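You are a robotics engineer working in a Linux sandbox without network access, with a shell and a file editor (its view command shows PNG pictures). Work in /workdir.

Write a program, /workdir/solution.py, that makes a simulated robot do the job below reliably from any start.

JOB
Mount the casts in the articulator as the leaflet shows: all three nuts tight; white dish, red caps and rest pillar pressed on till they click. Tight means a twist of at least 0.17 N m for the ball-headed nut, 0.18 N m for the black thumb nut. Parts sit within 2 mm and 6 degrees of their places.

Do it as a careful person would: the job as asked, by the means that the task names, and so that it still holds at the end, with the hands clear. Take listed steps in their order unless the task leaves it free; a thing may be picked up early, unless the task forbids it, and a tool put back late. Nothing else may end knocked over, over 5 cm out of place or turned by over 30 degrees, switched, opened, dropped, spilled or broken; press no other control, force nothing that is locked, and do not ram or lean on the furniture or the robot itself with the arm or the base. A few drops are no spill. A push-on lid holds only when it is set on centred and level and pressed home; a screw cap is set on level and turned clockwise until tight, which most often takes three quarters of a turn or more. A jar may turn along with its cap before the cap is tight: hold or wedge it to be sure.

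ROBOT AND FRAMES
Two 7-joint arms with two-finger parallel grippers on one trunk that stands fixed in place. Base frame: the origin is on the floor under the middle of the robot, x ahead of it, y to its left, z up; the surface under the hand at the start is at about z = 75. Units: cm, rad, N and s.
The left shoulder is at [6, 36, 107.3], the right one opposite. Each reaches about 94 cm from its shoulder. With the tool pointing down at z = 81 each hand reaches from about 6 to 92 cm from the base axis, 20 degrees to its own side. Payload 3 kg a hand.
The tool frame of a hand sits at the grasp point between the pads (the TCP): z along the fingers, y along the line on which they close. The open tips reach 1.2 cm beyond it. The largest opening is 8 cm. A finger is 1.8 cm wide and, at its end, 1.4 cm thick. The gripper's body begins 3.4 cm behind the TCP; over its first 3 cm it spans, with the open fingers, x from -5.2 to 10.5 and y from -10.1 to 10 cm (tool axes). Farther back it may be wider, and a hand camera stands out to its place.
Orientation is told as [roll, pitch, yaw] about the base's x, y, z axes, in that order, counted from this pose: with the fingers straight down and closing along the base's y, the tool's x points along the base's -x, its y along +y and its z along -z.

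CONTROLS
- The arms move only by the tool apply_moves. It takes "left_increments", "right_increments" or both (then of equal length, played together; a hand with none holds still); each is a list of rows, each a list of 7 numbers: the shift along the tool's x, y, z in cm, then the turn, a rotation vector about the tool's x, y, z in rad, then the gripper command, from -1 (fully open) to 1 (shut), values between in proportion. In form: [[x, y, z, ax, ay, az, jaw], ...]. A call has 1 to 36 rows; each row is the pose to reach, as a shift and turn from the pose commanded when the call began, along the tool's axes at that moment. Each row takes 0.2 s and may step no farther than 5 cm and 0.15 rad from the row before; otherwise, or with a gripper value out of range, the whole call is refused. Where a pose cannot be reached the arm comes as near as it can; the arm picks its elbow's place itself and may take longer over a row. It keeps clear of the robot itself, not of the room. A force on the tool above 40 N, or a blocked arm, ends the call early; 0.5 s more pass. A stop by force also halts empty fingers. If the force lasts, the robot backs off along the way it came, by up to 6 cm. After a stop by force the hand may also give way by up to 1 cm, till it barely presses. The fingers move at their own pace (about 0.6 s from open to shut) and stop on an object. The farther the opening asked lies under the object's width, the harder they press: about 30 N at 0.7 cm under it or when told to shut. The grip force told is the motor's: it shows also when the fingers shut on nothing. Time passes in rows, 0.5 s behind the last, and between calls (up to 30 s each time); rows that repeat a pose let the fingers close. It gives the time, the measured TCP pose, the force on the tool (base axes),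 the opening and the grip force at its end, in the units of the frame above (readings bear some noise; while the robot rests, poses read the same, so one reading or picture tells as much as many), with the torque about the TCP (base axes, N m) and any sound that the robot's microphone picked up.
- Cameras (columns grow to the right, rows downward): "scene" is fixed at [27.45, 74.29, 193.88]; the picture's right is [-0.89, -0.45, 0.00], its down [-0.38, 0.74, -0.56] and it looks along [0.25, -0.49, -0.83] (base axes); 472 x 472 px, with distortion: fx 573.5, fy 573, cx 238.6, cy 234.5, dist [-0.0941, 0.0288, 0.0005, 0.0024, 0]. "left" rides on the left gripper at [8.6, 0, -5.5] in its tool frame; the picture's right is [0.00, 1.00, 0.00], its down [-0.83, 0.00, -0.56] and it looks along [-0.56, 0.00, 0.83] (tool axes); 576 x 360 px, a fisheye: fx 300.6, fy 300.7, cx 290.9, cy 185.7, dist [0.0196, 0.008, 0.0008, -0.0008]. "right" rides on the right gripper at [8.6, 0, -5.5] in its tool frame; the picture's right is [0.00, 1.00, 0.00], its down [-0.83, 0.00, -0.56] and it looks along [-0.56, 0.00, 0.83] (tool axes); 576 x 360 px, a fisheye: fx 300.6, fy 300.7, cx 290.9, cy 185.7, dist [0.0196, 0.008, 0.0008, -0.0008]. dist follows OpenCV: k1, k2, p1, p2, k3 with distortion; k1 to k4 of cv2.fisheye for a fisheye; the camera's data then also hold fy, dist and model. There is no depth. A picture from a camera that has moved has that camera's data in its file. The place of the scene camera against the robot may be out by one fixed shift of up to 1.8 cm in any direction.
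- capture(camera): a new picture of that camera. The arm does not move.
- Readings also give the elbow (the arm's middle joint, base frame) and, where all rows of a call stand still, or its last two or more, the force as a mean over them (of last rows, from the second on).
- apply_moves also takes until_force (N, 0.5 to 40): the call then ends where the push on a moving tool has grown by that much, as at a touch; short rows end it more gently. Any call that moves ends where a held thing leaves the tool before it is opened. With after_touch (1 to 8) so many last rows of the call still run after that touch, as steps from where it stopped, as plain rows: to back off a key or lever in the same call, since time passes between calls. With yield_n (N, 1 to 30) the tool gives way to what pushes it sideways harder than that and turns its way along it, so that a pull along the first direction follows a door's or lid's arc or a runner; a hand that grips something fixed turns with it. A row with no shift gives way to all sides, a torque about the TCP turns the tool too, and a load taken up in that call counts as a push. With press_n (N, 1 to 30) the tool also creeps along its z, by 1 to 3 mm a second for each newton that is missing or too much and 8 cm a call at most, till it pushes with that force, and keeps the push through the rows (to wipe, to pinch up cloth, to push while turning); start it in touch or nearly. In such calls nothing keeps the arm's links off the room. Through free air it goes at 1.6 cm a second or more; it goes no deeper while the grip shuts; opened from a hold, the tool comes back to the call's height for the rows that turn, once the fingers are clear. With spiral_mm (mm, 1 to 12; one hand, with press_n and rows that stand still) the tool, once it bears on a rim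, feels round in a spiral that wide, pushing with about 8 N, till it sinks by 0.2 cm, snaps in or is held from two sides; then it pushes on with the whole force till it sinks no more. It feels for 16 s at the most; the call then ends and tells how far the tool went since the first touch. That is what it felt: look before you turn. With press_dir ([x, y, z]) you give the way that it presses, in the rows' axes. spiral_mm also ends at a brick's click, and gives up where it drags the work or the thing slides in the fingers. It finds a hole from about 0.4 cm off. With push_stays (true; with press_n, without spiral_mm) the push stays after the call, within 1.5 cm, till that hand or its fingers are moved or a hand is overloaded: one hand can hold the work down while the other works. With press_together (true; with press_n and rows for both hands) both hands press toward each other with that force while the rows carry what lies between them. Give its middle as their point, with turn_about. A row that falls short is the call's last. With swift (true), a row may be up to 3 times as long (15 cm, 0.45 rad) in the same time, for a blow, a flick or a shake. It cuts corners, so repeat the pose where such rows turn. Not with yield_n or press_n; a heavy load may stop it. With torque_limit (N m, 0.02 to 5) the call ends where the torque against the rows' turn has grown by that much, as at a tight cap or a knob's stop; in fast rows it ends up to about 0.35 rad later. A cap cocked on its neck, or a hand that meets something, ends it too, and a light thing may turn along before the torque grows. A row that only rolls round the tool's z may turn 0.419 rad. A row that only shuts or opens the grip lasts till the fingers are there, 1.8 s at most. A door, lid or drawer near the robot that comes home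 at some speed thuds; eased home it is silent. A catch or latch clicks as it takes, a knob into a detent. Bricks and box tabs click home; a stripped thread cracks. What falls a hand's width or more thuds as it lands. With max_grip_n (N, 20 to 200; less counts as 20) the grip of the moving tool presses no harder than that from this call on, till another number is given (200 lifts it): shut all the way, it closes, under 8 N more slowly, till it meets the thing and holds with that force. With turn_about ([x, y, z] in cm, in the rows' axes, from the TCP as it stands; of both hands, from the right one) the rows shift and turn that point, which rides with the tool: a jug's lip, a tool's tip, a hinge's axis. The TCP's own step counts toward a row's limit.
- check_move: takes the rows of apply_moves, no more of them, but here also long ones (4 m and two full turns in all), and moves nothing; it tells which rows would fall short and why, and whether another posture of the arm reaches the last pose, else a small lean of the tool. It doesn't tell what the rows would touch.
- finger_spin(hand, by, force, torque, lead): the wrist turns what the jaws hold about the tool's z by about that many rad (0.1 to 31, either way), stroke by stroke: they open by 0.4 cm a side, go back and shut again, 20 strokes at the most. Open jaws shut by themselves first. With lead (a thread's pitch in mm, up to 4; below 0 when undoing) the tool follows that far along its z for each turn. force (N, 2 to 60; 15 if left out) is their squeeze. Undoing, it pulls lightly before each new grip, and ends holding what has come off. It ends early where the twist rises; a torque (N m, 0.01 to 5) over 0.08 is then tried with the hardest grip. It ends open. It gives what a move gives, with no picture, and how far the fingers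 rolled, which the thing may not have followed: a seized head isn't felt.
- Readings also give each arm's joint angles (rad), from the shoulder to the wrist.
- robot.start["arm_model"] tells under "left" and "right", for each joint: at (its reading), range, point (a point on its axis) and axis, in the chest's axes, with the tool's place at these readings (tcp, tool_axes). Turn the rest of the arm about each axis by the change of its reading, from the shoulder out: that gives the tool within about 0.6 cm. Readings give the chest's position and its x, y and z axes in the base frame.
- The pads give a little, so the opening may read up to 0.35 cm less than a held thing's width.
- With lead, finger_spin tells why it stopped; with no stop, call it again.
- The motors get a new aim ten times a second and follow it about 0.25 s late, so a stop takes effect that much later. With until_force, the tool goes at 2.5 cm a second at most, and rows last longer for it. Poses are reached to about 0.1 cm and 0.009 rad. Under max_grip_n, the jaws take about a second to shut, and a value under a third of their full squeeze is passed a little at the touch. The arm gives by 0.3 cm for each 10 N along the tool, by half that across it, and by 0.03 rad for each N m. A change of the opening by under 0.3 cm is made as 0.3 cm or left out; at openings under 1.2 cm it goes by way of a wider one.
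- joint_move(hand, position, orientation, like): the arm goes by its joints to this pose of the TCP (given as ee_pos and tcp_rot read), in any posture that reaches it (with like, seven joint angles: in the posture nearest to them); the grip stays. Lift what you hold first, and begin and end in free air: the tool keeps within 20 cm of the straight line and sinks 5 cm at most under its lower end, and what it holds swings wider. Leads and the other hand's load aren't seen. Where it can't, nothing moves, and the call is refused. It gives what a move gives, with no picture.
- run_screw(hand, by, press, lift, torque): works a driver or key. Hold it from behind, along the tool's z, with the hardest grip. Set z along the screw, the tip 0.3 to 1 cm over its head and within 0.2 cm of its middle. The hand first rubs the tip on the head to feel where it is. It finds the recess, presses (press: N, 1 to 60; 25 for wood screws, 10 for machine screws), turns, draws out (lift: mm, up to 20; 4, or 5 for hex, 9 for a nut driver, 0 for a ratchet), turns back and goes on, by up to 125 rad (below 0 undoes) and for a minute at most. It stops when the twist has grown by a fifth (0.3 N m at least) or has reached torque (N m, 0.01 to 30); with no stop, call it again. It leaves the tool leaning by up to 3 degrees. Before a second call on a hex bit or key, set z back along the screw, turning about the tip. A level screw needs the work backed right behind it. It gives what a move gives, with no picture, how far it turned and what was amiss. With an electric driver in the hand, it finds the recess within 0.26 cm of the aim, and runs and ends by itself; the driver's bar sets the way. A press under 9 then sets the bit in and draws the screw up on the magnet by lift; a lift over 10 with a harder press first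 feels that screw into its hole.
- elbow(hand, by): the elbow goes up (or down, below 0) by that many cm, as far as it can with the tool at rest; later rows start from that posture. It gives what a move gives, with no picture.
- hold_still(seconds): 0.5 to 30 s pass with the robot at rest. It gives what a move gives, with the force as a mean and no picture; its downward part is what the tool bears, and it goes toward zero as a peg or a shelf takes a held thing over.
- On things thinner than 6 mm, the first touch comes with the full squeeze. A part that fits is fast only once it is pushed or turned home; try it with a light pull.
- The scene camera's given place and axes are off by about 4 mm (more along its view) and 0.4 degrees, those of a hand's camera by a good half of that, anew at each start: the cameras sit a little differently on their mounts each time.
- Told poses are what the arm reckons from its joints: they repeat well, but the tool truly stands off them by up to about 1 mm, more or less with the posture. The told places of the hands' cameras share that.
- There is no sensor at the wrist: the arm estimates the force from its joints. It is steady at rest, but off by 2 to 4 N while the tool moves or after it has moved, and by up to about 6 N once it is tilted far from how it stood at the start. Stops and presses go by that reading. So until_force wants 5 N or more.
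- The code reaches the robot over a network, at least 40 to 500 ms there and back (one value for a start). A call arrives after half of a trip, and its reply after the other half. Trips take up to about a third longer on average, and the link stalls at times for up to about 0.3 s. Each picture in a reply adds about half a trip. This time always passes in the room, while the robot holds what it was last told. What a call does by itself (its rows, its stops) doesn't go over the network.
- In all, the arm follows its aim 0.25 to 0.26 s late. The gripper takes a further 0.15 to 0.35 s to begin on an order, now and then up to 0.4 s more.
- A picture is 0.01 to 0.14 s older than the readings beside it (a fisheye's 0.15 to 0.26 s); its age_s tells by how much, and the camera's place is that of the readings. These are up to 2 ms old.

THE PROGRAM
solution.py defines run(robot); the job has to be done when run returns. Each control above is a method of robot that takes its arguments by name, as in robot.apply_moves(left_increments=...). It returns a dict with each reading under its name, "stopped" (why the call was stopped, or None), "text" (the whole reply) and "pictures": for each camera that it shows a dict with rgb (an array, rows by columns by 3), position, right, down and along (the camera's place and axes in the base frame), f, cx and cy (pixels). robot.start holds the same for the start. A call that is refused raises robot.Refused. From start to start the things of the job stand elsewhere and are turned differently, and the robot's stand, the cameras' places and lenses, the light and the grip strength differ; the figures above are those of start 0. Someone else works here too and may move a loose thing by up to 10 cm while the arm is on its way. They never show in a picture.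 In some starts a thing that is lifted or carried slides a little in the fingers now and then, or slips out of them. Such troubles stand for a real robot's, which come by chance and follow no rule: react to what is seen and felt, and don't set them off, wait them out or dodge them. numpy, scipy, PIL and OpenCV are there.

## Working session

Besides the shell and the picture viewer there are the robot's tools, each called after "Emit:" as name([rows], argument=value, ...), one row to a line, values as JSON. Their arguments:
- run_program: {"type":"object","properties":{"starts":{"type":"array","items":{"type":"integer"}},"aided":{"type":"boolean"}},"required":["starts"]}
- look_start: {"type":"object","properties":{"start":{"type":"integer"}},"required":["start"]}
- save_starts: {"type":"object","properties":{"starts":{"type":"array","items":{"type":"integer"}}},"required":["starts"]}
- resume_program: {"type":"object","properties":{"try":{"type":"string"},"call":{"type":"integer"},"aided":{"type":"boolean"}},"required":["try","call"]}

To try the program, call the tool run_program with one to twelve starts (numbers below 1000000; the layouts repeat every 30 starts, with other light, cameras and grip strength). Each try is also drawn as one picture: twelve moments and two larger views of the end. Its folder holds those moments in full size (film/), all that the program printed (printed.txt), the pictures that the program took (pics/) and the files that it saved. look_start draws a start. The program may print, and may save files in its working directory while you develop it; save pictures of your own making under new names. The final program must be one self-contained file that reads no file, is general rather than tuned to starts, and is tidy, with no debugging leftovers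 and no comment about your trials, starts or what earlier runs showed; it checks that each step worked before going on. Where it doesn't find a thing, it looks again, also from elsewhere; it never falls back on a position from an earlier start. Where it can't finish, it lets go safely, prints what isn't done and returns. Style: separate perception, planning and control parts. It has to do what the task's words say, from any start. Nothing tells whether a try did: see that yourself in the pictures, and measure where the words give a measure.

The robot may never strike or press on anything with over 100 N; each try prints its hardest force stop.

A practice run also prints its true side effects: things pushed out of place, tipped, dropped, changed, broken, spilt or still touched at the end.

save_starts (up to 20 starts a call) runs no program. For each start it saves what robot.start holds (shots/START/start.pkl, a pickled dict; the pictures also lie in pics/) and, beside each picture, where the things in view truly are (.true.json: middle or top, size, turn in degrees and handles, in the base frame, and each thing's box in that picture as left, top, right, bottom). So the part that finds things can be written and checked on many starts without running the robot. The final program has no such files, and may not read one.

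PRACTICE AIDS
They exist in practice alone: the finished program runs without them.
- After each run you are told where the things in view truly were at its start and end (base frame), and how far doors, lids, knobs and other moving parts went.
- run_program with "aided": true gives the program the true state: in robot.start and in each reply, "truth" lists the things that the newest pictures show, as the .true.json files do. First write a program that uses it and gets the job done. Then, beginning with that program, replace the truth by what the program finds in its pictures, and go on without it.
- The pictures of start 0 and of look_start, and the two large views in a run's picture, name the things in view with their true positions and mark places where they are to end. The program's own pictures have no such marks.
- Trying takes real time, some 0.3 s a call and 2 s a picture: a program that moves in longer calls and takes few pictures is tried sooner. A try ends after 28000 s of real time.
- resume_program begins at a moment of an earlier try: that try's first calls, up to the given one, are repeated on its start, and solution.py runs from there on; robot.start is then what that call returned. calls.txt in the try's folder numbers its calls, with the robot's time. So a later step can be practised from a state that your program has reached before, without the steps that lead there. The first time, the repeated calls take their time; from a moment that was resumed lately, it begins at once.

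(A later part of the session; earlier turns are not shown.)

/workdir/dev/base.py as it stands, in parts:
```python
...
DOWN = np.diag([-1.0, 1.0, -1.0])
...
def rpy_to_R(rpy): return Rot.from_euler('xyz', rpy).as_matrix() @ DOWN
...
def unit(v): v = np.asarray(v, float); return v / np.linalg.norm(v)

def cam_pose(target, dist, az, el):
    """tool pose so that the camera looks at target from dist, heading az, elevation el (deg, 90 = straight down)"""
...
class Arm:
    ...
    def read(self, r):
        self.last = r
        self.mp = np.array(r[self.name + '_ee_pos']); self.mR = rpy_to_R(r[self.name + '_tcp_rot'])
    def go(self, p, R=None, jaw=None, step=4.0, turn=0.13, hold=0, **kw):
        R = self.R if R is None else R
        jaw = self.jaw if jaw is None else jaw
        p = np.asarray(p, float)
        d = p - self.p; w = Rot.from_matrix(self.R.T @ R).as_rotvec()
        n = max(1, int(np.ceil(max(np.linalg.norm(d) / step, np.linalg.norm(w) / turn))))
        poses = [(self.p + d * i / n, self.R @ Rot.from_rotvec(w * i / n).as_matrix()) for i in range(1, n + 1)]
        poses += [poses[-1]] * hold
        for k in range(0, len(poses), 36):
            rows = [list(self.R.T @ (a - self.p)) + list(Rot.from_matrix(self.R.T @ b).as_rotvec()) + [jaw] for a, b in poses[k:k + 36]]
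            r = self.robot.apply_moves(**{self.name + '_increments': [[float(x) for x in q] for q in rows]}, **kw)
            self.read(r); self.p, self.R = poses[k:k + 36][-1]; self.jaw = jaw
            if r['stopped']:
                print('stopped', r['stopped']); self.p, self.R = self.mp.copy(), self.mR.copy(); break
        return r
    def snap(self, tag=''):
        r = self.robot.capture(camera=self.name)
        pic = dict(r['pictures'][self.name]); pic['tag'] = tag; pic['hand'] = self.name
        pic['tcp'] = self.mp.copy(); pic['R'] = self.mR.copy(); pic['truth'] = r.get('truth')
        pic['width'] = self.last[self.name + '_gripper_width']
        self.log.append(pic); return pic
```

View /workdir/view/a.png

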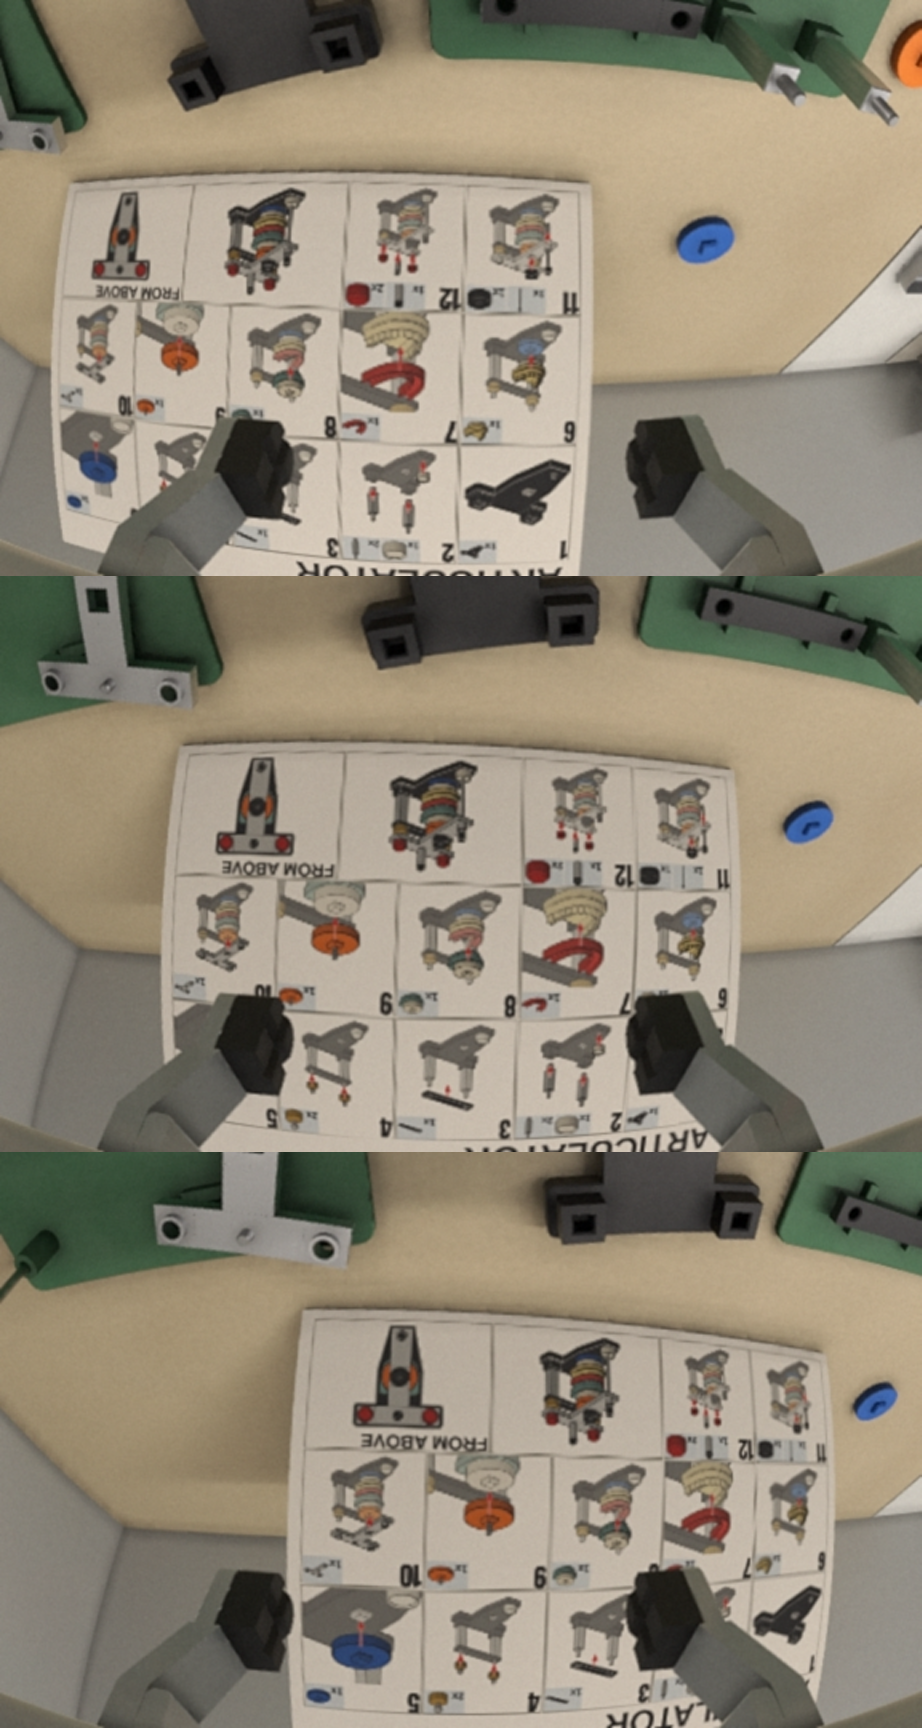

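```bash
cd /workdir; cat > dev/cam.py <<'E'
import numpy as np, cv2, pickle
def axes(pic): return np.stack([pic['right'], pic['down'], pic['along']], 1).astype(float)
def project(pic, P):
    q = (np.asarray(P, float) - pic['position']) @ axes(pic)
    x, y, z = q[..., 0], q[..., 1], q[..., 2]; k = pic['dist']
    if pic['model'] == 'fisheye':
        r = np.hypot(x, y) + 1e-12; t = np.arctan2(r, z); t2 = t * t
        s = t * (1 + t2 * (k[0] + t2 * (k[1] + t2 * (k[2] + t2 * k[3])))) / r
        u, v = x * s, y * s
    else:
        x, y = x / z, y / z; r2 = x * x + y * y; g = 1 + r2 * (k[0] + r2 * (k[1] + r2 * k[4]))
        u = x * g + 2 * k[2] * x * y + k[3] * (r2 + 2 * x * x); v = y * g + k[2] * (r2 + 2 * y * y) + 2 * k[3] * x * y
    return np.stack([pic['f'] * u + pic['cx'], pic['fy'] * v + pic['cy']], -1)
def ray(pic, uv):
    uv = np.asarray(uv, float); u = (uv[..., 0] - pic['cx']) / pic['f']; v = (uv[..., 1] - pic['cy']) / pic['fy']; k = pic['dist']
    d = np.hypot(u, v) + 1e-12; t = d.copy()
    for _ in range(8):
        t2 = t * t; t = d / (1 + t2 * (k[0] + t2 * (k[1] + t2 * (k[2] + t2 * k[3]))))
    return np.stack([np.sin(t) * u / d, np.sin(t) * v / d, np.cos(t)], -1) @ axes(pic).T
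def tri(obs):
    A = np.zeros((3, 3)); b = np.zeros(3)
    for pic, uv in obs:
        d = ray(pic, uv); M = np.eye(3) - np.outer(d, d); A += M; b += M @ pic['position']
    return np.linalg.solve(A, b)
def ortho(pic, o, ex, ey, w, h, res):
    X, Y = np.meshgrid((np.arange(int(w / res)) + .5) * res, (np.arange(int(h / res)) + .5) * res)
    uv = project(pic, np.asarray(o) + X[..., None] * np.asarray(ex) + Y[..., None] * np.asarray(ey)).astype(np.float32)
    return cv2.remap(pic['rgb'], uv[..., 0], uv[..., 1], cv2.INTER_CUBIC)
def load(run): return pickle.load(open(f'/workdir/runs/{run}/log.pkl', 'rb'))
E
cd dev; python3 -c "
from cam import *
l=load('004_start1')
f=lambda x,y:(x/1.6,(y%576)/1.6)
a=tri([(l[0],f(70,182)),(l[1],f(181,745)),(l[2],f(302,1309))])
b=tri([(l[0],f(591,183)),(l[1],f(735,770)),(l[2],f(825,1354))])
c=tri([(l[0],f(338,440)),(l[1],f(519,1018)),(l[2],f(665,1588))])
d=tri([(l[0],f(181,355)),(l[1],f(335,938)),(l[2],f(489,1507))])
print(a,b,c,d); n=np.cross(b-a,c-a); n/=np.linalg.norm(n); print(n,(d-a)@n, np.linalg.norm(b-a))
"
```

```text
[ 66.61090884 -33.23542571  75.29063282] [69.46891045  9.07589685 74.78020468] [76.83860566 -8.4606069  91.23025102] [ 74.17711465 -20.53567132  86.56966957]
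[ 0.88286104 -0.06524514 -0.46508005] 0.6056560312005849 42.41080907962214
```

```bash
cd /workdir; cat dev/base.py > solution.py; cat >> solution.py <<'E'

def run(robot):
    log = []
    L, Rr = Arm(robot, 'left', log), Arm(robot, 'right', log)
    Rr.go([45, -55, 105])
    b = np.array([69.5, 9.1, 75]); a = np.array([66.6, -33.2, 75]); ex = unit(a - b)
    n = unit([0.89, -0.062, -0.45]); up = unit(np.cross(n, ex)); up *= np.sign(up[2])
    first = True
    for row, (h, el, d) in enumerate(((23, 30, 14.5), (14.5, 35, 14.5), (6.5, 45, 15.5))):
        cols = (6, 14, 22, 30, 37)
        for s in cols if row % 2 == 0 else cols[::-1]:
            p, R = cam_pose(b + s * ex + h * up, d, -4, el)
            if first: L.go(p - n * 8, R); first = False
            L.go(p, R, hold=2); pic = L.snap((h, s))
            print(p.round(1), L.mp)
    pickle.dump(log, open('log.pkl', 'wb'))
E
```

```text
(no output)
```

Emit:
run_program(starts=[1])

```text
start 1: the program ran to its end; ended at 28 s after 32 calls; force stops 0; side effects: none; picture: runs/005_start1/film.png
truly, at the start (base frame, cm): lower articulator frame middle [52.3, -11.8, 76.5], turned -81.0 degrees; square post middle [55.3, 21.2, 80.2], turned -89.0 degrees; square post middle [55.4, 14.7, 80.2], turned -89.0 degrees; cross brace middle [55.4, 6.7, 77.0], turned -89.0 degrees; blue mounting plate middle [74.9, 20.8, 75.8], turned 100.0 degrees; yellow mounted cast middle [45.6, 12.1, 77.6], turned -89.0 degrees; red wax bite middle [32.6, 16.0, 76.3], turned -106.0 degrees; blue mounted cast middle [29.0, -7.9, 77.1], turned 29.0 degrees; orange mounting plate middle [54.1, 31.6, 76.4], turned 93.0 degrees; upper articulator frame middle [53.3, -32.3, 77.4], turned -105.0 degrees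; incisal pin middle [57.5, -50.5, 82.1], turned -90.0 degrees; ball-headed nut middle [37.1, -48.3, 77.2], turned -1.0 degrees; ball-headed nut middle [39.1, -10.9, 76.4], turned 62.0 degrees; black thumb nut middle [44.1, -63.8, 75.6], turned -80.0 degrees; white incisal dish middle [32.6, -19.9, 75.7], turned -92.0 degrees; red joint cap middle [32.9, -52.0, 76.5], turned 128.0 degrees
truly, at the end (base frame, cm): lower articulator frame middle [52.3, -11.8, 76.5], turned -81.0 degrees; square post middle [55.3, 21.2, 80.2], turned -89.0 degrees; square post middle [55.4, 14.7, 80.2], turned -89.0 degrees; cross brace middle [55.4, 6.7, 77.0], turned -89.0 degrees; blue mounting plate middle [74.9, 20.8, 75.8], turned 100.0 degrees; yellow mounted cast middle [45.6, 12.1, 77.6], turned -89.0 degrees; blue mounted cast middle [29.0, -7.9, 77.1], turned 29.0 degrees; upper articulator frame middle [53.3, -32.3, 77.4], turned -105.0 degrees; incisal pin middle [57.5, -50.5, 82.1], turned -90.0 degrees; ball-headed nut middle [37.1, -48.3, 77.2], turned -1.0 degrees; ball-headed nut middle [39.1, -10.9, 76.4], turned 62.0 degrees; black thumb nut middle [44.1, -63.8, 75.6], turned -80.0 degrees; white incisal dish middle [32.6, -19.9, 75.7], turned -92.0 degrees; red joint cap middle [32.9, -52.0, 76.5], turned 128.0 degrees; red joint cap middle [31.3, -30.9, 76.5], turned -171.0 degrees; rest pillar middle [26.7, -34.9, 75.7], turned 52.0 degrees
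[ 77.    2.6 101.6] [ 77.     2.48 101.56]
[ 76.5  -5.4 101.6] [ 76.42  -5.44 101.62]
[ 75.9 -13.4 101.6] [ 75.93 -13.46 101.61]
[ 75.4 -21.4 101.6] [ 75.55 -16.1  101.56]
[ 74.9 -28.4 101.6] [ 75.53 -16.15 101.56]
[ 71.6 -28.1  94.2] [ 72.24 -15.89  94.13]
[ 72.1 -21.1  94.2] [72.73 -8.92 94.11]
[ 72.6 -13.2  94.2] [73.27 -0.94 94.14]
[73.2 -5.2 94.2] [73.87  7.05 94.09]
[73.7  2.8 94.2] [74.4  15.03 94.11]
[70.5  3.  88. ] [71.19 15.24 87.89]
[70. -5. 88.] [70.69  7.26 87.89]
[ 69.4 -12.9  88. ] [70.1  -0.73 87.92]
[ 68.9 -20.9  88. ] [69.53 -8.69 87.94]
[ 68.4 -27.9  88. ] [ 69.14 -15.69  88.03]
```

```bash
cd /workdir/dev; cat > leaf.py <<'E'
from cam import *
from scipy.optimize import minimize
l=load('005_start1')
unit=lambda v:np.array(v)/np.linalg.norm(v)
b = np.array([69.5, 9.1, 75]); a = np.array([66.6, -33.2, 75]); ex = unit(a - b)
def plane(x):
    t=np.radians(27+x[1]); e=unit(ex+np.array([x[2]*.01,0,0])); h=np.array([-e[1],e[0],0]); up=h*np.sin(t)+np.array([0,0,np.cos(t)])
    return b+h*x[0]+up*31-e, e, -up
def mos(x,res):
    o,e,d=plane(x); ims=[];ws=[]
    X,Y=np.meshgrid((np.arange(int(44/res))+.5)*res,(np.arange(int(31/res))+.5)*res)
    P=o+X[...,None]*e+Y[...,None]*d
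    for p in l:
        uv=project(p,P).astype(np.float32); ims.append(cv2.remap(p['rgb'],uv[...,0],uv[...,1],cv2.INTER_CUBIC).astype(np.float32))
        ok=(uv[...,0]>2)&(uv[...,0]<573)&(uv[...,1]>2)&((uv[...,1]<245)|((abs(uv[...,0]-290)<90)&(uv[...,1]<350)))
        ws.append(ok*np.linalg.norm(P-p['position'],axis=-1)**-16.)
    return np.array(ims),np.array(ws)
def cost(x):
    im,w=mos(x,.15); w=(w>0)[...,None]; im=im/ (im*w).sum((1,2),keepdims=True)*w.sum((1,2),keepdims=True); m=(im*w).sum(0)/(w.sum(0)+1e-9); return (abs(im-m)*w).sum()/w.sum()
r=minimize(cost,[0,0,0],method='Nelder-Mead',options=dict(initial_simplex=np.vstack([np.zeros(3),np.eye(3)]),maxfev=80)); print(r.x,r.fun)
im,w=mos(r.x,.03); k=w.argmax(0); out=np.take_along_axis(im,k[None,...,None],0)[0]
cv2.imwrite('../view/leaf.png',out[...,::-1])
E
python3 leaf.py
```

```text
[-0.46419968  3.08246647 -0.03559663] 0.3156502772205372[ WARN:0@14.606] global loadsave.cpp:1063 imwrite_ Unsupported depth image for selected encoder is fallbacked to CV_8U.
```

View /workdir/view/leaf.png

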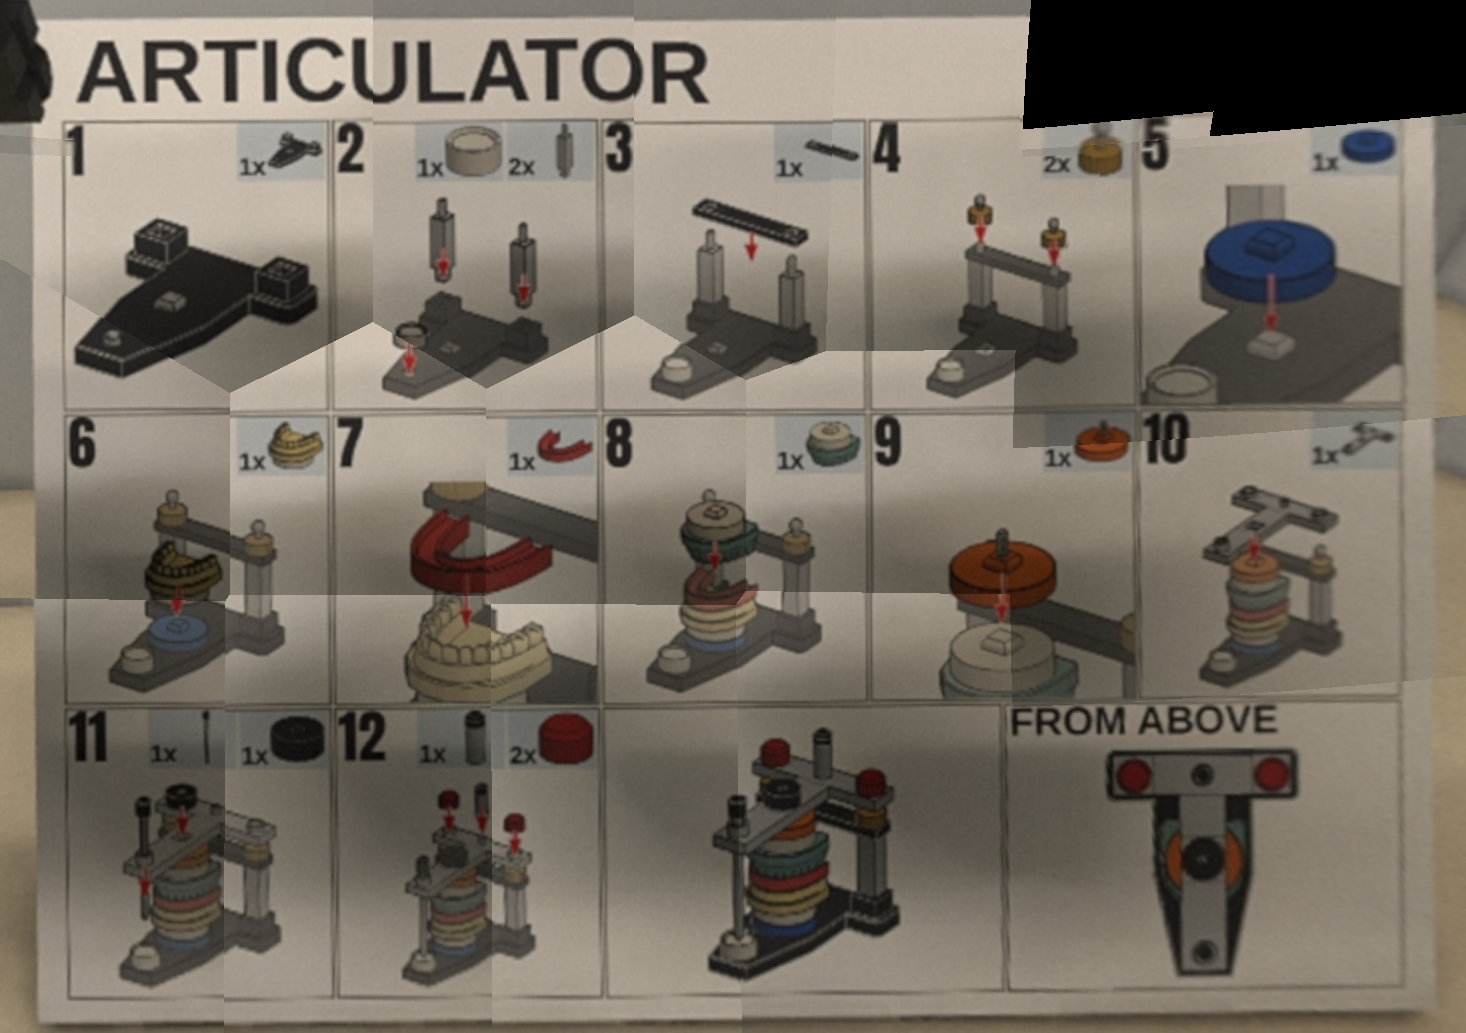

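```bash
cd /workdir; python3 - <<'E'
s=open('dev/base.py').read()
s=s.replace("""            if r['stopped']:
                print('stopped', r['stopped']); self.p""","""            if r['stopped'] or np.linalg.norm(self.p - self.mp) > 0.4 or Rot.from_matrix(self.R.T @ self.mR).magnitude() > 0.03:
                print('stopped', r['stopped'], self.p.round(1), self.mp); self.p""")
open('dev/base.py','w').write(s)
E
cat dev/base.py > solution.py; cat >> solution.py <<'E'

def run(robot):
    log = []
    L, Rr = Arm(robot, 'left', log), Arm(robot, 'right', log)
    things = []
    def note(tr):
        for t in tr or []:
            if not any(o['name'] == t['name'] and np.linalg.norm(np.subtract(o['centre'], t['centre'])) < 1 for o in things): things.append(t)
    note(robot.start['truth'])
    for A, s in ((L, 1), (Rr, -1)):
        for x, y in ((45, 12), (72, 12), (72, 38), (45, 38)):
            A.go([x, s * y, 108], rpy_to_R([0, 0.3, 0]), hold=1); note(A.snap('survey')['truth'])
        A.go([40, s * 45, 108], DOWN)
    for A, s in ((L, 1), (Rr, -1)):
        for t in things:
            c = np.array(t['centre'])
            if (c[1] > 0) != (s > 0) or np.hypot(c[0] - 6, c[1] - 36 * s) > 78: continue
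            top = t['foot_top_z'][1]
            big = max(t['size'][:2]) > 8
            zs = max([top] + [o['foot_top_z'][1] - 3 for o in things if np.linalg.norm(np.subtract(o['centre'][:2], c[:2])) < 14])
            A.go([A.p[0], A.p[1], 95]); A.go([c[0], c[1], 95], DOWN)
            for yaw in (-1.5, 0, 1.5):
                A.go([c[0], c[1], zs + (6 if big else 2.2)], rpy_to_R([0, 0, yaw]), hold=2); A.snap((t['name'], c, yaw))
            p, R = cam_pose([c[0], c[1], zs], 17 if big else 13, 0, 90)
            A.go(p, R, hold=2); A.snap((t['name'], c, 'top'))
        A.go([A.p[0], A.p[1], 100]); A.go([40, s * 45, 108], DOWN)
    pickle.dump(log, open('log.pkl', 'wb')); pickle.dump(things, open('things.pkl', 'wb'))
E
```

```text
(no output)
```

Emit:
run_program(starts=[3,12], aided=true)

```text
start 3: the program ran to its end; ended at 303 s after 172 calls; force stops 2, the hardest at 40 N; side effects: none; picture: runs/006_start3/film.png
truly, at the start (base frame, cm): lower articulator frame middle [64.6, 8.6, 76.5], turned -80.0 degrees; square post middle [72.5, 43.0, 80.2], turned -90.0 degrees; square post middle [72.5, 36.5, 80.2], turned -90.0 degrees; cross brace middle [72.5, 28.5, 77.0], turned -90.0 degrees; blue mounting plate middle [89.9, 38.7, 75.8], turned -175.0 degrees; yellow mounted cast middle [62.8, 34.0, 77.6], turned -90.0 degrees; red wax bite middle [49.6, 21.0, 76.3], turned 79.0 degrees; blue mounted cast middle [58.1, 55.0, 77.1], turned -88.0 degrees; orange mounting plate middle [45.1, 6.8, 76.4], turned 11.0 degrees; upper articulator frame middle [68.9, -15.1, 77.6], turned -111.0 degrees; incisal pin middle [72.5, -30.5, 82.1], turned -90.0 degrees; ball-headed nut middle [64.0, -41.7, 76.4], turned 77.0 degrees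; ball-headed nut middle [83.0, -30.1, 76.4], turned -70.0 degrees; black thumb nut middle [52.6, -24.2, 76.4], turned 101.0 degrees; white incisal dish middle [56.8, -33.0, 76.5], turned 5.0 degrees; red joint cap middle [52.0, 7.7, 75.7], turned -88.0 degrees
truly, at the end (base frame, cm): lower articulator frame middle [64.6, 8.6, 76.5], turned -80.0 degrees; square post middle [72.5, 43.0, 80.2], turned -90.0 degrees; square post middle [72.5, 36.5, 80.2], turned -90.0 degrees; cross brace middle [72.5, 28.5, 77.0], turned -90.0 degrees; blue mounting plate middle [89.9, 38.7, 75.8], turned -175.0 degrees; yellow mounted cast middle [62.8, 34.0, 77.6], turned -90.0 degrees; red wax bite middle [49.6, 21.0, 76.3], turned 79.0 degrees; blue mounted cast middle [58.1, 55.0, 77.1], turned -88.0 degrees; orange mounting plate middle [45.1, 6.8, 76.4], turned 11.0 degrees; upper articulator frame middle [68.9, -15.1, 77.6], turned -111.0 degrees; incisal pin middle [72.5, -30.5, 82.1], turned -90.0 degrees; ball-headed nut middle [64.0, -41.7, 76.4], turned 77.0 degrees; ball-headed nut middle [83.0, -30.1, 76.4], turned -70.0 degrees; black thumb nut middle [52.6, -24.2, 76.4], turned 101.0 degrees; white incisal dish middle [56.8, -33.0, 76.5], turned 5.0 degrees; red joint cap middle [52.0, 7.7, 75.7], turned -88.0 degrees
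stopped None [ 40. -45. 108.] [ 40.23 -44.25 107.88]
stopped None [76.5 43.  88.1] [75.62 43.01 87.8 ]
stopped None [75.6 43.  95. ] [75.33 42.89 91.42]
stopped None [76.5 36.5 88.1] [75.55 36.58 87.81]
stopped None [75.6 36.6 95. ] [75.38 36.6  91.44]
stopped None [76.5 28.5 89.1] [75.63 28.54 88.72]
stopped None [75.6 28.5 95. ] [75.39 28.52 91.86]
stopped stopped in row 2 (right hand): the force on the tool passed its limit at 40 N (the readings are from after the stop); the commanded pose is now the measured one [ 40.2 -44.2  95. ] [ 40.2  -44.42 107.6 ]
stopped None [ 72.9 -15.1  86.2] [ 72.38 -15.13  86.29]
stopped None [ 72.4 -15.1  95. ] [ 72.15 -15.21  91.05]
stopped None [ 76.5 -30.5  92. ] [ 75.58 -30.49  91.76]
stopped None [ 75.6 -30.5  95. ] [ 75.35 -30.51  93.94]
stopped stopped in row 11 (right hand): the arm was blocked (forearm on something outside); the commanded pose is now the measured one [ 64.  -41.7  80.1] [ 63.96 -41.63  80.04]
stopped None [ 87.  -30.1  89. ] [ 83.77 -30.15  87.89]
stopped None [ 83.8 -30.2  95. ] [ 83.6  -30.19  92.7 ]
stopped stopped in row 9 (right hand): the arm was blocked (forearm on something outside); the commanded pose is now the measured one [ 56.8 -33.   79.4] [ 56.82 -32.36  79.62]
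stopped stopped in row 7 (right hand): the force on the tool passed its limit at 40 N (the readings are from after the stop); the commanded pose is now the measured one [ 40. -45. 108.] [ 41.54 -44.15 107.38]

start 12: the program ran to its end; ended at 355 s after 172 calls; force stops 2, the hardest at 43 N; side effects: none; picture: runs/006_start12/film.png
truly, at the start (base frame, cm): lower articulator frame middle [62.4, 8.3, 76.5], turned -77.0 degrees; square post middle [67.3, 44.2, 80.2], turned -95.0 degrees; square post middle [66.8, 37.8, 80.2], turned -95.0 degrees; cross brace middle [66.1, 29.8, 77.0], turned -95.0 degrees; blue mounting plate middle [84.3, 41.6, 75.8], turned -76.0 degrees; yellow mounted cast middle [56.8, 36.1, 77.6], turned -95.0 degrees; red wax bite middle [40.2, 5.8, 75.5], turned -54.0 degrees; blue mounted cast middle [37.4, 42.2, 77.5], turned -118.0 degrees; orange mounting plate middle [46.1, 16.3, 76.4], turned 2.0 degrees; upper articulator frame middle [64.6, -15.5, 77.6], turned -84.0 degrees; incisal pin middle [67.5, -30.5, 82.1], turned -90.0 degrees; ball-headed nut middle [50.2, 7.6, 76.4], turned -32.0 degrees; ball-headed nut middle [36.3, -18.1, 75.9], turned -67.0 degrees; black thumb nut middle [47.9, -1.9, 75.6], turned 63.0 degrees; white incisal dish middle [40.7, -12.4, 76.5], turned -107.0 degrees; red joint cap middle [77.7, -33.5, 75.7], turned 124.0 degrees
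truly, at the end (base frame, cm): lower articulator frame middle [62.4, 8.3, 76.5], turned -77.0 degrees; square post middle [67.3, 44.2, 80.2], turned -95.0 degrees; square post middle [66.8, 37.8, 80.2], turned -95.0 degrees; cross brace middle [66.1, 29.8, 77.0], turned -95.0 degrees; blue mounting plate middle [84.3, 41.6, 75.8], turned -76.0 degrees; yellow mounted cast middle [56.8, 36.1, 77.6], turned -95.0 degrees; red wax bite middle [40.2, 5.8, 75.5], turned -54.0 degrees; blue mounted cast middle [37.4, 42.2, 77.5], turned -118.0 degrees; orange mounting plate middle [46.1, 16.3, 76.4], turned 2.0 degrees; upper articulator frame middle [64.6, -15.5, 77.6], turned -84.0 degrees; incisal pin middle [67.5, -30.5, 82.1], turned -90.0 degrees; ball-headed nut middle [50.2, 7.6, 76.4], turned -32.0 degrees; ball-headed nut middle [36.3, -18.1, 75.9], turned -67.0 degrees; black thumb nut middle [47.9, -1.9, 75.6], turned 63.0 degrees; white incisal dish middle [40.7, -12.4, 76.5], turned -107.0 degrees; red joint cap middle [77.7, -33.5, 75.7], turned 124.0 degrees
stopped None [ 40. -45. 108.] [ 40.26 -44.23 107.82]
stopped stopped in row 2 (right hand): the force on the tool passed its limit at 43 N (the readings are from after the stop); the commanded pose is now the measured one [ 40.3 -44.2  95. ] [ 40.3  -44.38 107.04]
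stopped None [ 64.6 -15.5  95. ] [ 64.68 -15.43  95.39]
stopped None [ 81.7 -33.5  89. ] [ 79.58 -33.61  88.32]
stopped None [ 79.6 -33.6 100. ] [ 79.43 -33.64  91.23]
stopped stopped in row 12 (right hand): the force on the tool passed its limit at 40 N (the readings are from after the stop); the commanded pose is now the measured one [ 40. -45. 108.] [ 40.32 -44.21 107.87]
```

```bash
ls /workdir/runs
```

```text
002_start1
004_start1
005_start1
006_start12
006_start3
```

```bash
cd /workdir/dev; cat >> cam.py <<'E'
def crop(pic, c, half, n=300, up=None):
    c = np.asarray(c, float); d = c - pic['position']; d /= np.linalg.norm(d)
    u = np.array([0, 0, 1.]) if abs(d[2]) < 0.95 else np.asarray(pic['down'], float)
    if up is not None: u = np.asarray(up, float)
    ex = np.cross(d, u); ex /= np.linalg.norm(ex); ey = np.cross(d, ex)
    return ortho(pic, c - half * ex - half * ey, ex, ey, 2 * half + 1e-9, 2 * half + 1e-9, 2 * half / n)[:n, :n, ::-1].copy()
def sheet(ims, cols, path):
    while len(ims) % cols: ims.append(np.zeros_like(ims[0]))
    cv2.imwrite(path, np.vstack([np.hstack(ims[i:i + cols]) for i in range(0, len(ims), cols)]))
E
python3 - <<'E'
from cam import *
l=load('006_start3')
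print([ (i,p['tag'][0]) for i,p in enumerate(l) if p['tag']!='survey'][::4])
g=lambda im: np.clip(255*(im/255.)**0.65,0,255).astype(np.uint8)
ims=[g(crop(p,p['tag'][1],9,480)) for p in l if p['tag'][0] in('lower articulator frame','upper articulator frame')]
sheet(ims,4,'../view/a.png')
E
```

```text
[(8, 'lower articulator frame'), (12, 'square post'), (16, 'square post'), (20, 'cross brace'), (24, 'yellow mounted cast'), (28, 'red wax bite'), (32, 'blue mounted cast'), (36, 'orange mounting plate'), (40, 'red joint cap'), (44, 'upper articulator frame'), (48, 'incisal pin'), (52, 'ball-headed nut'), (56, 'ball-headed nut'), (60, 'black thumb nut'), (64, 'white incisal dish')]
```

View /workdir/view/a.png

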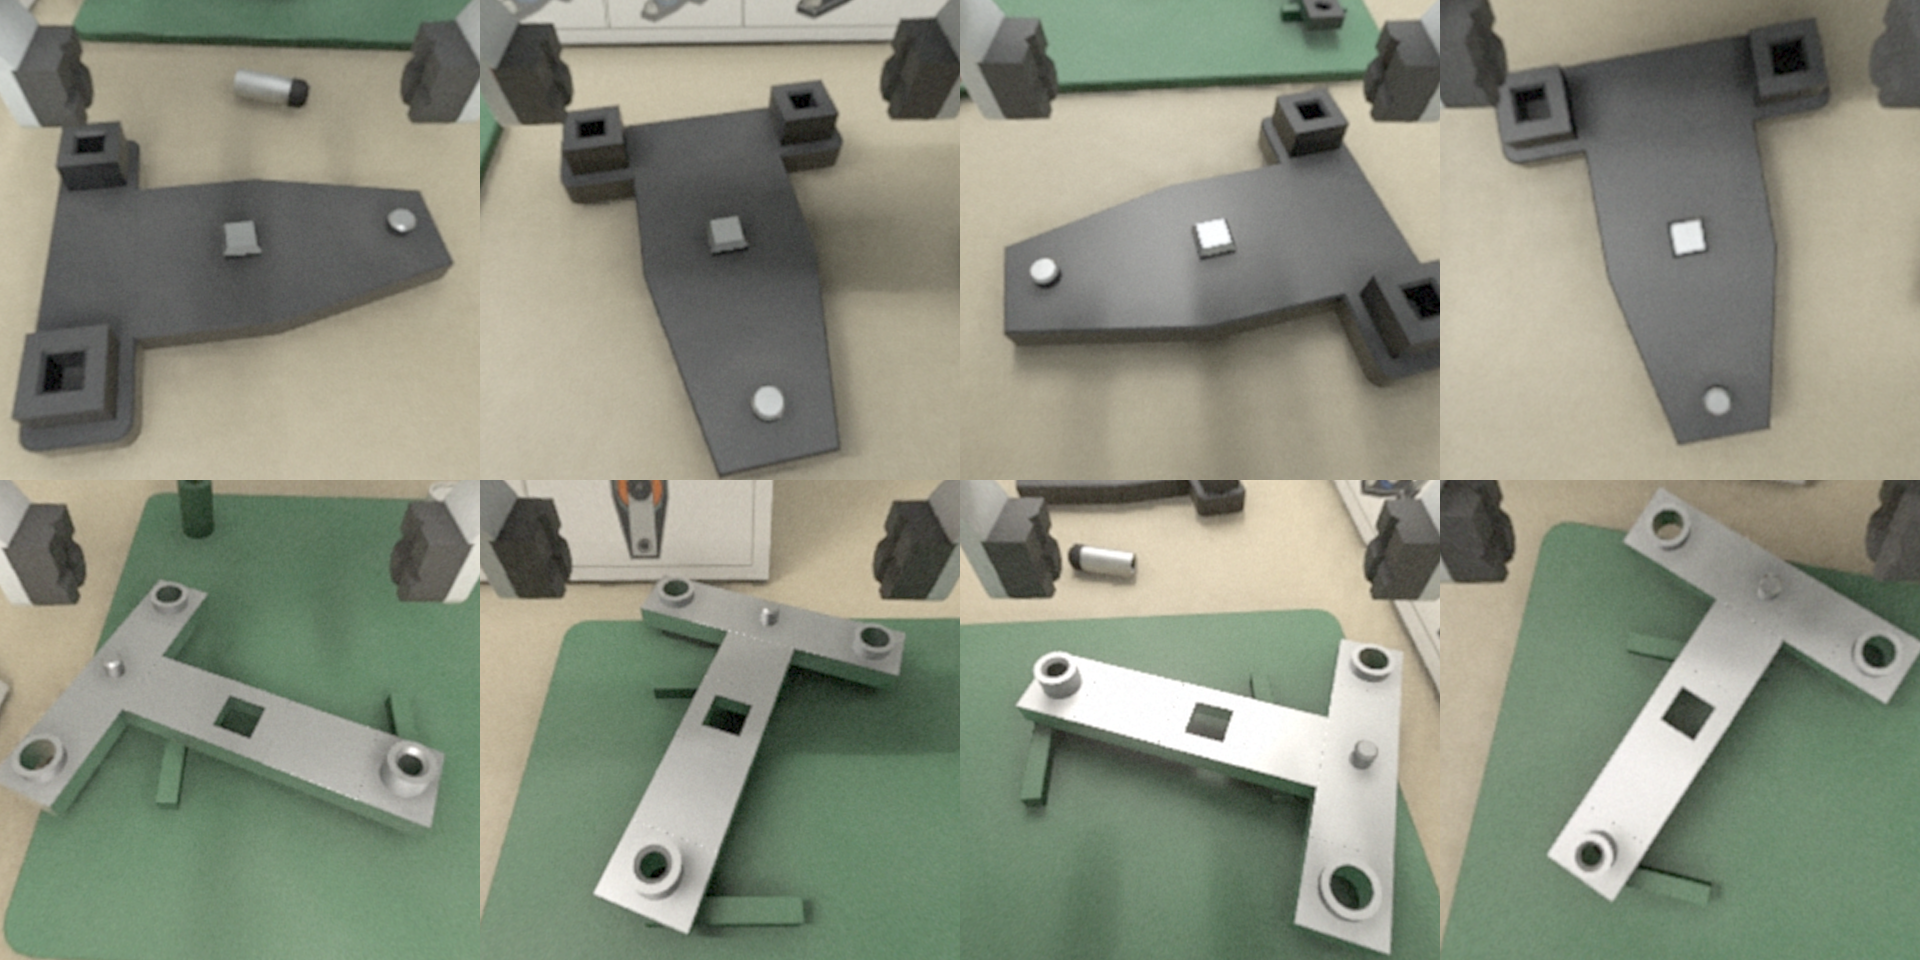

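View /workdir/runs/006_start3/film.png

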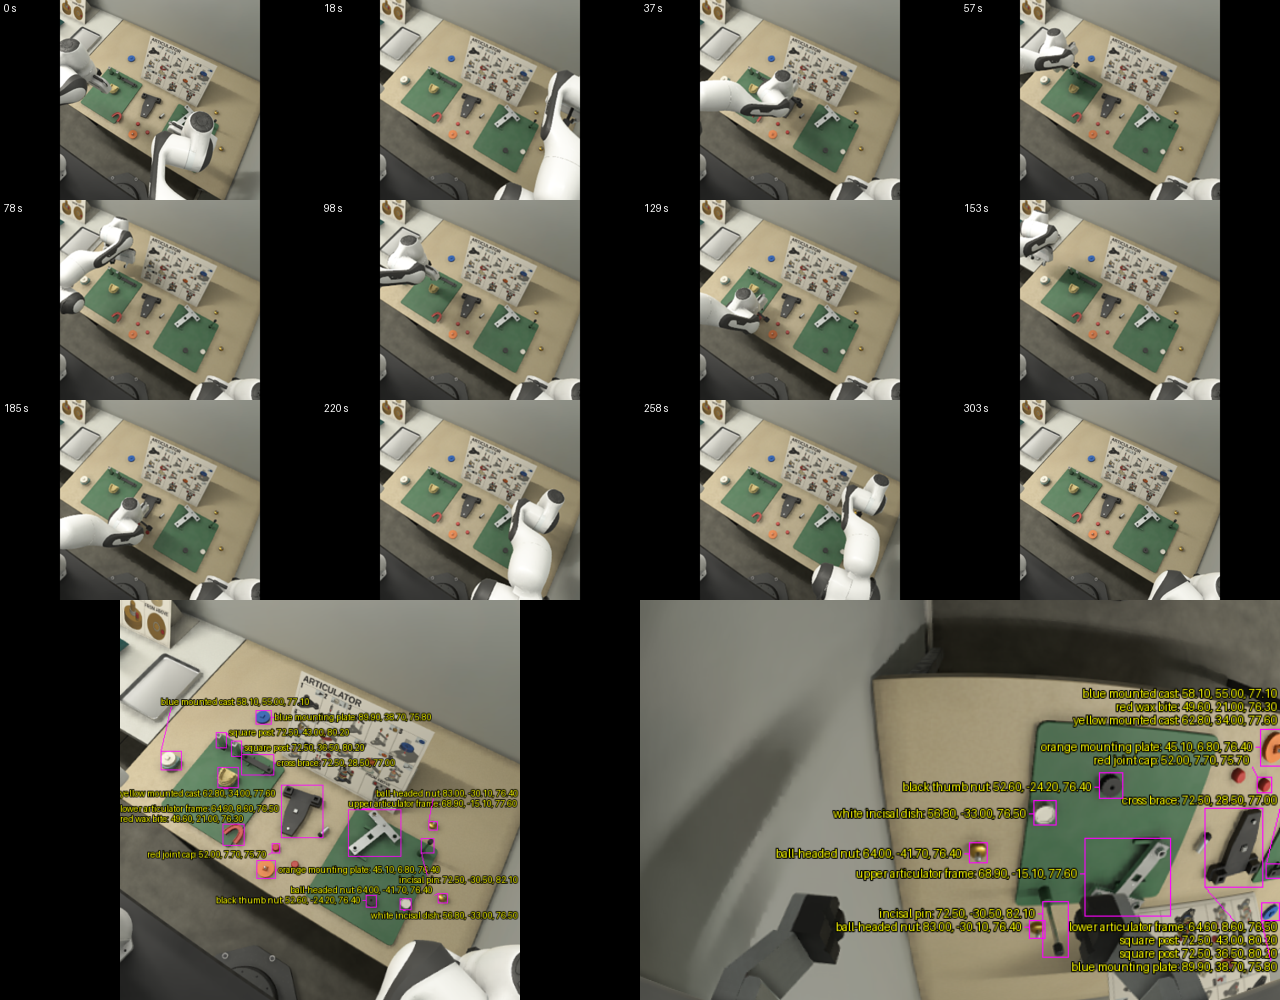

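```bash
cd /workdir/dev; python3 - <<'E'
from cam import *
l=load('006_start3')
g=lambda im: np.clip(255*(im/255.)**0.7,0,255).astype(np.uint8)
ims=[g(crop(l[i],l[i]['tag'][1],4,400)) for i in list(range(24,40))]
sheet(ims,4,'../view/a.png')
ims=[g(crop(l[i],l[i]['tag'][1],h,300)) for k,h in ((12,5),(20,6.5),(48,7),(52,2.2),(40,2.2),(60,2.2),(64,2.2)) for i in range(k,k+4)]
l2=load('006_start12')
ims+=[g(crop(p,p['tag'][1],2.2,300)) for p in l2 if p['tag'][0]=='ball-headed nut' and p['tag'][1][0]<40]
sheet(ims[:12],4,'../view/b.png'); sheet(ims[12:],4,'../view/c.png')
E
```

```text
(no output)
```

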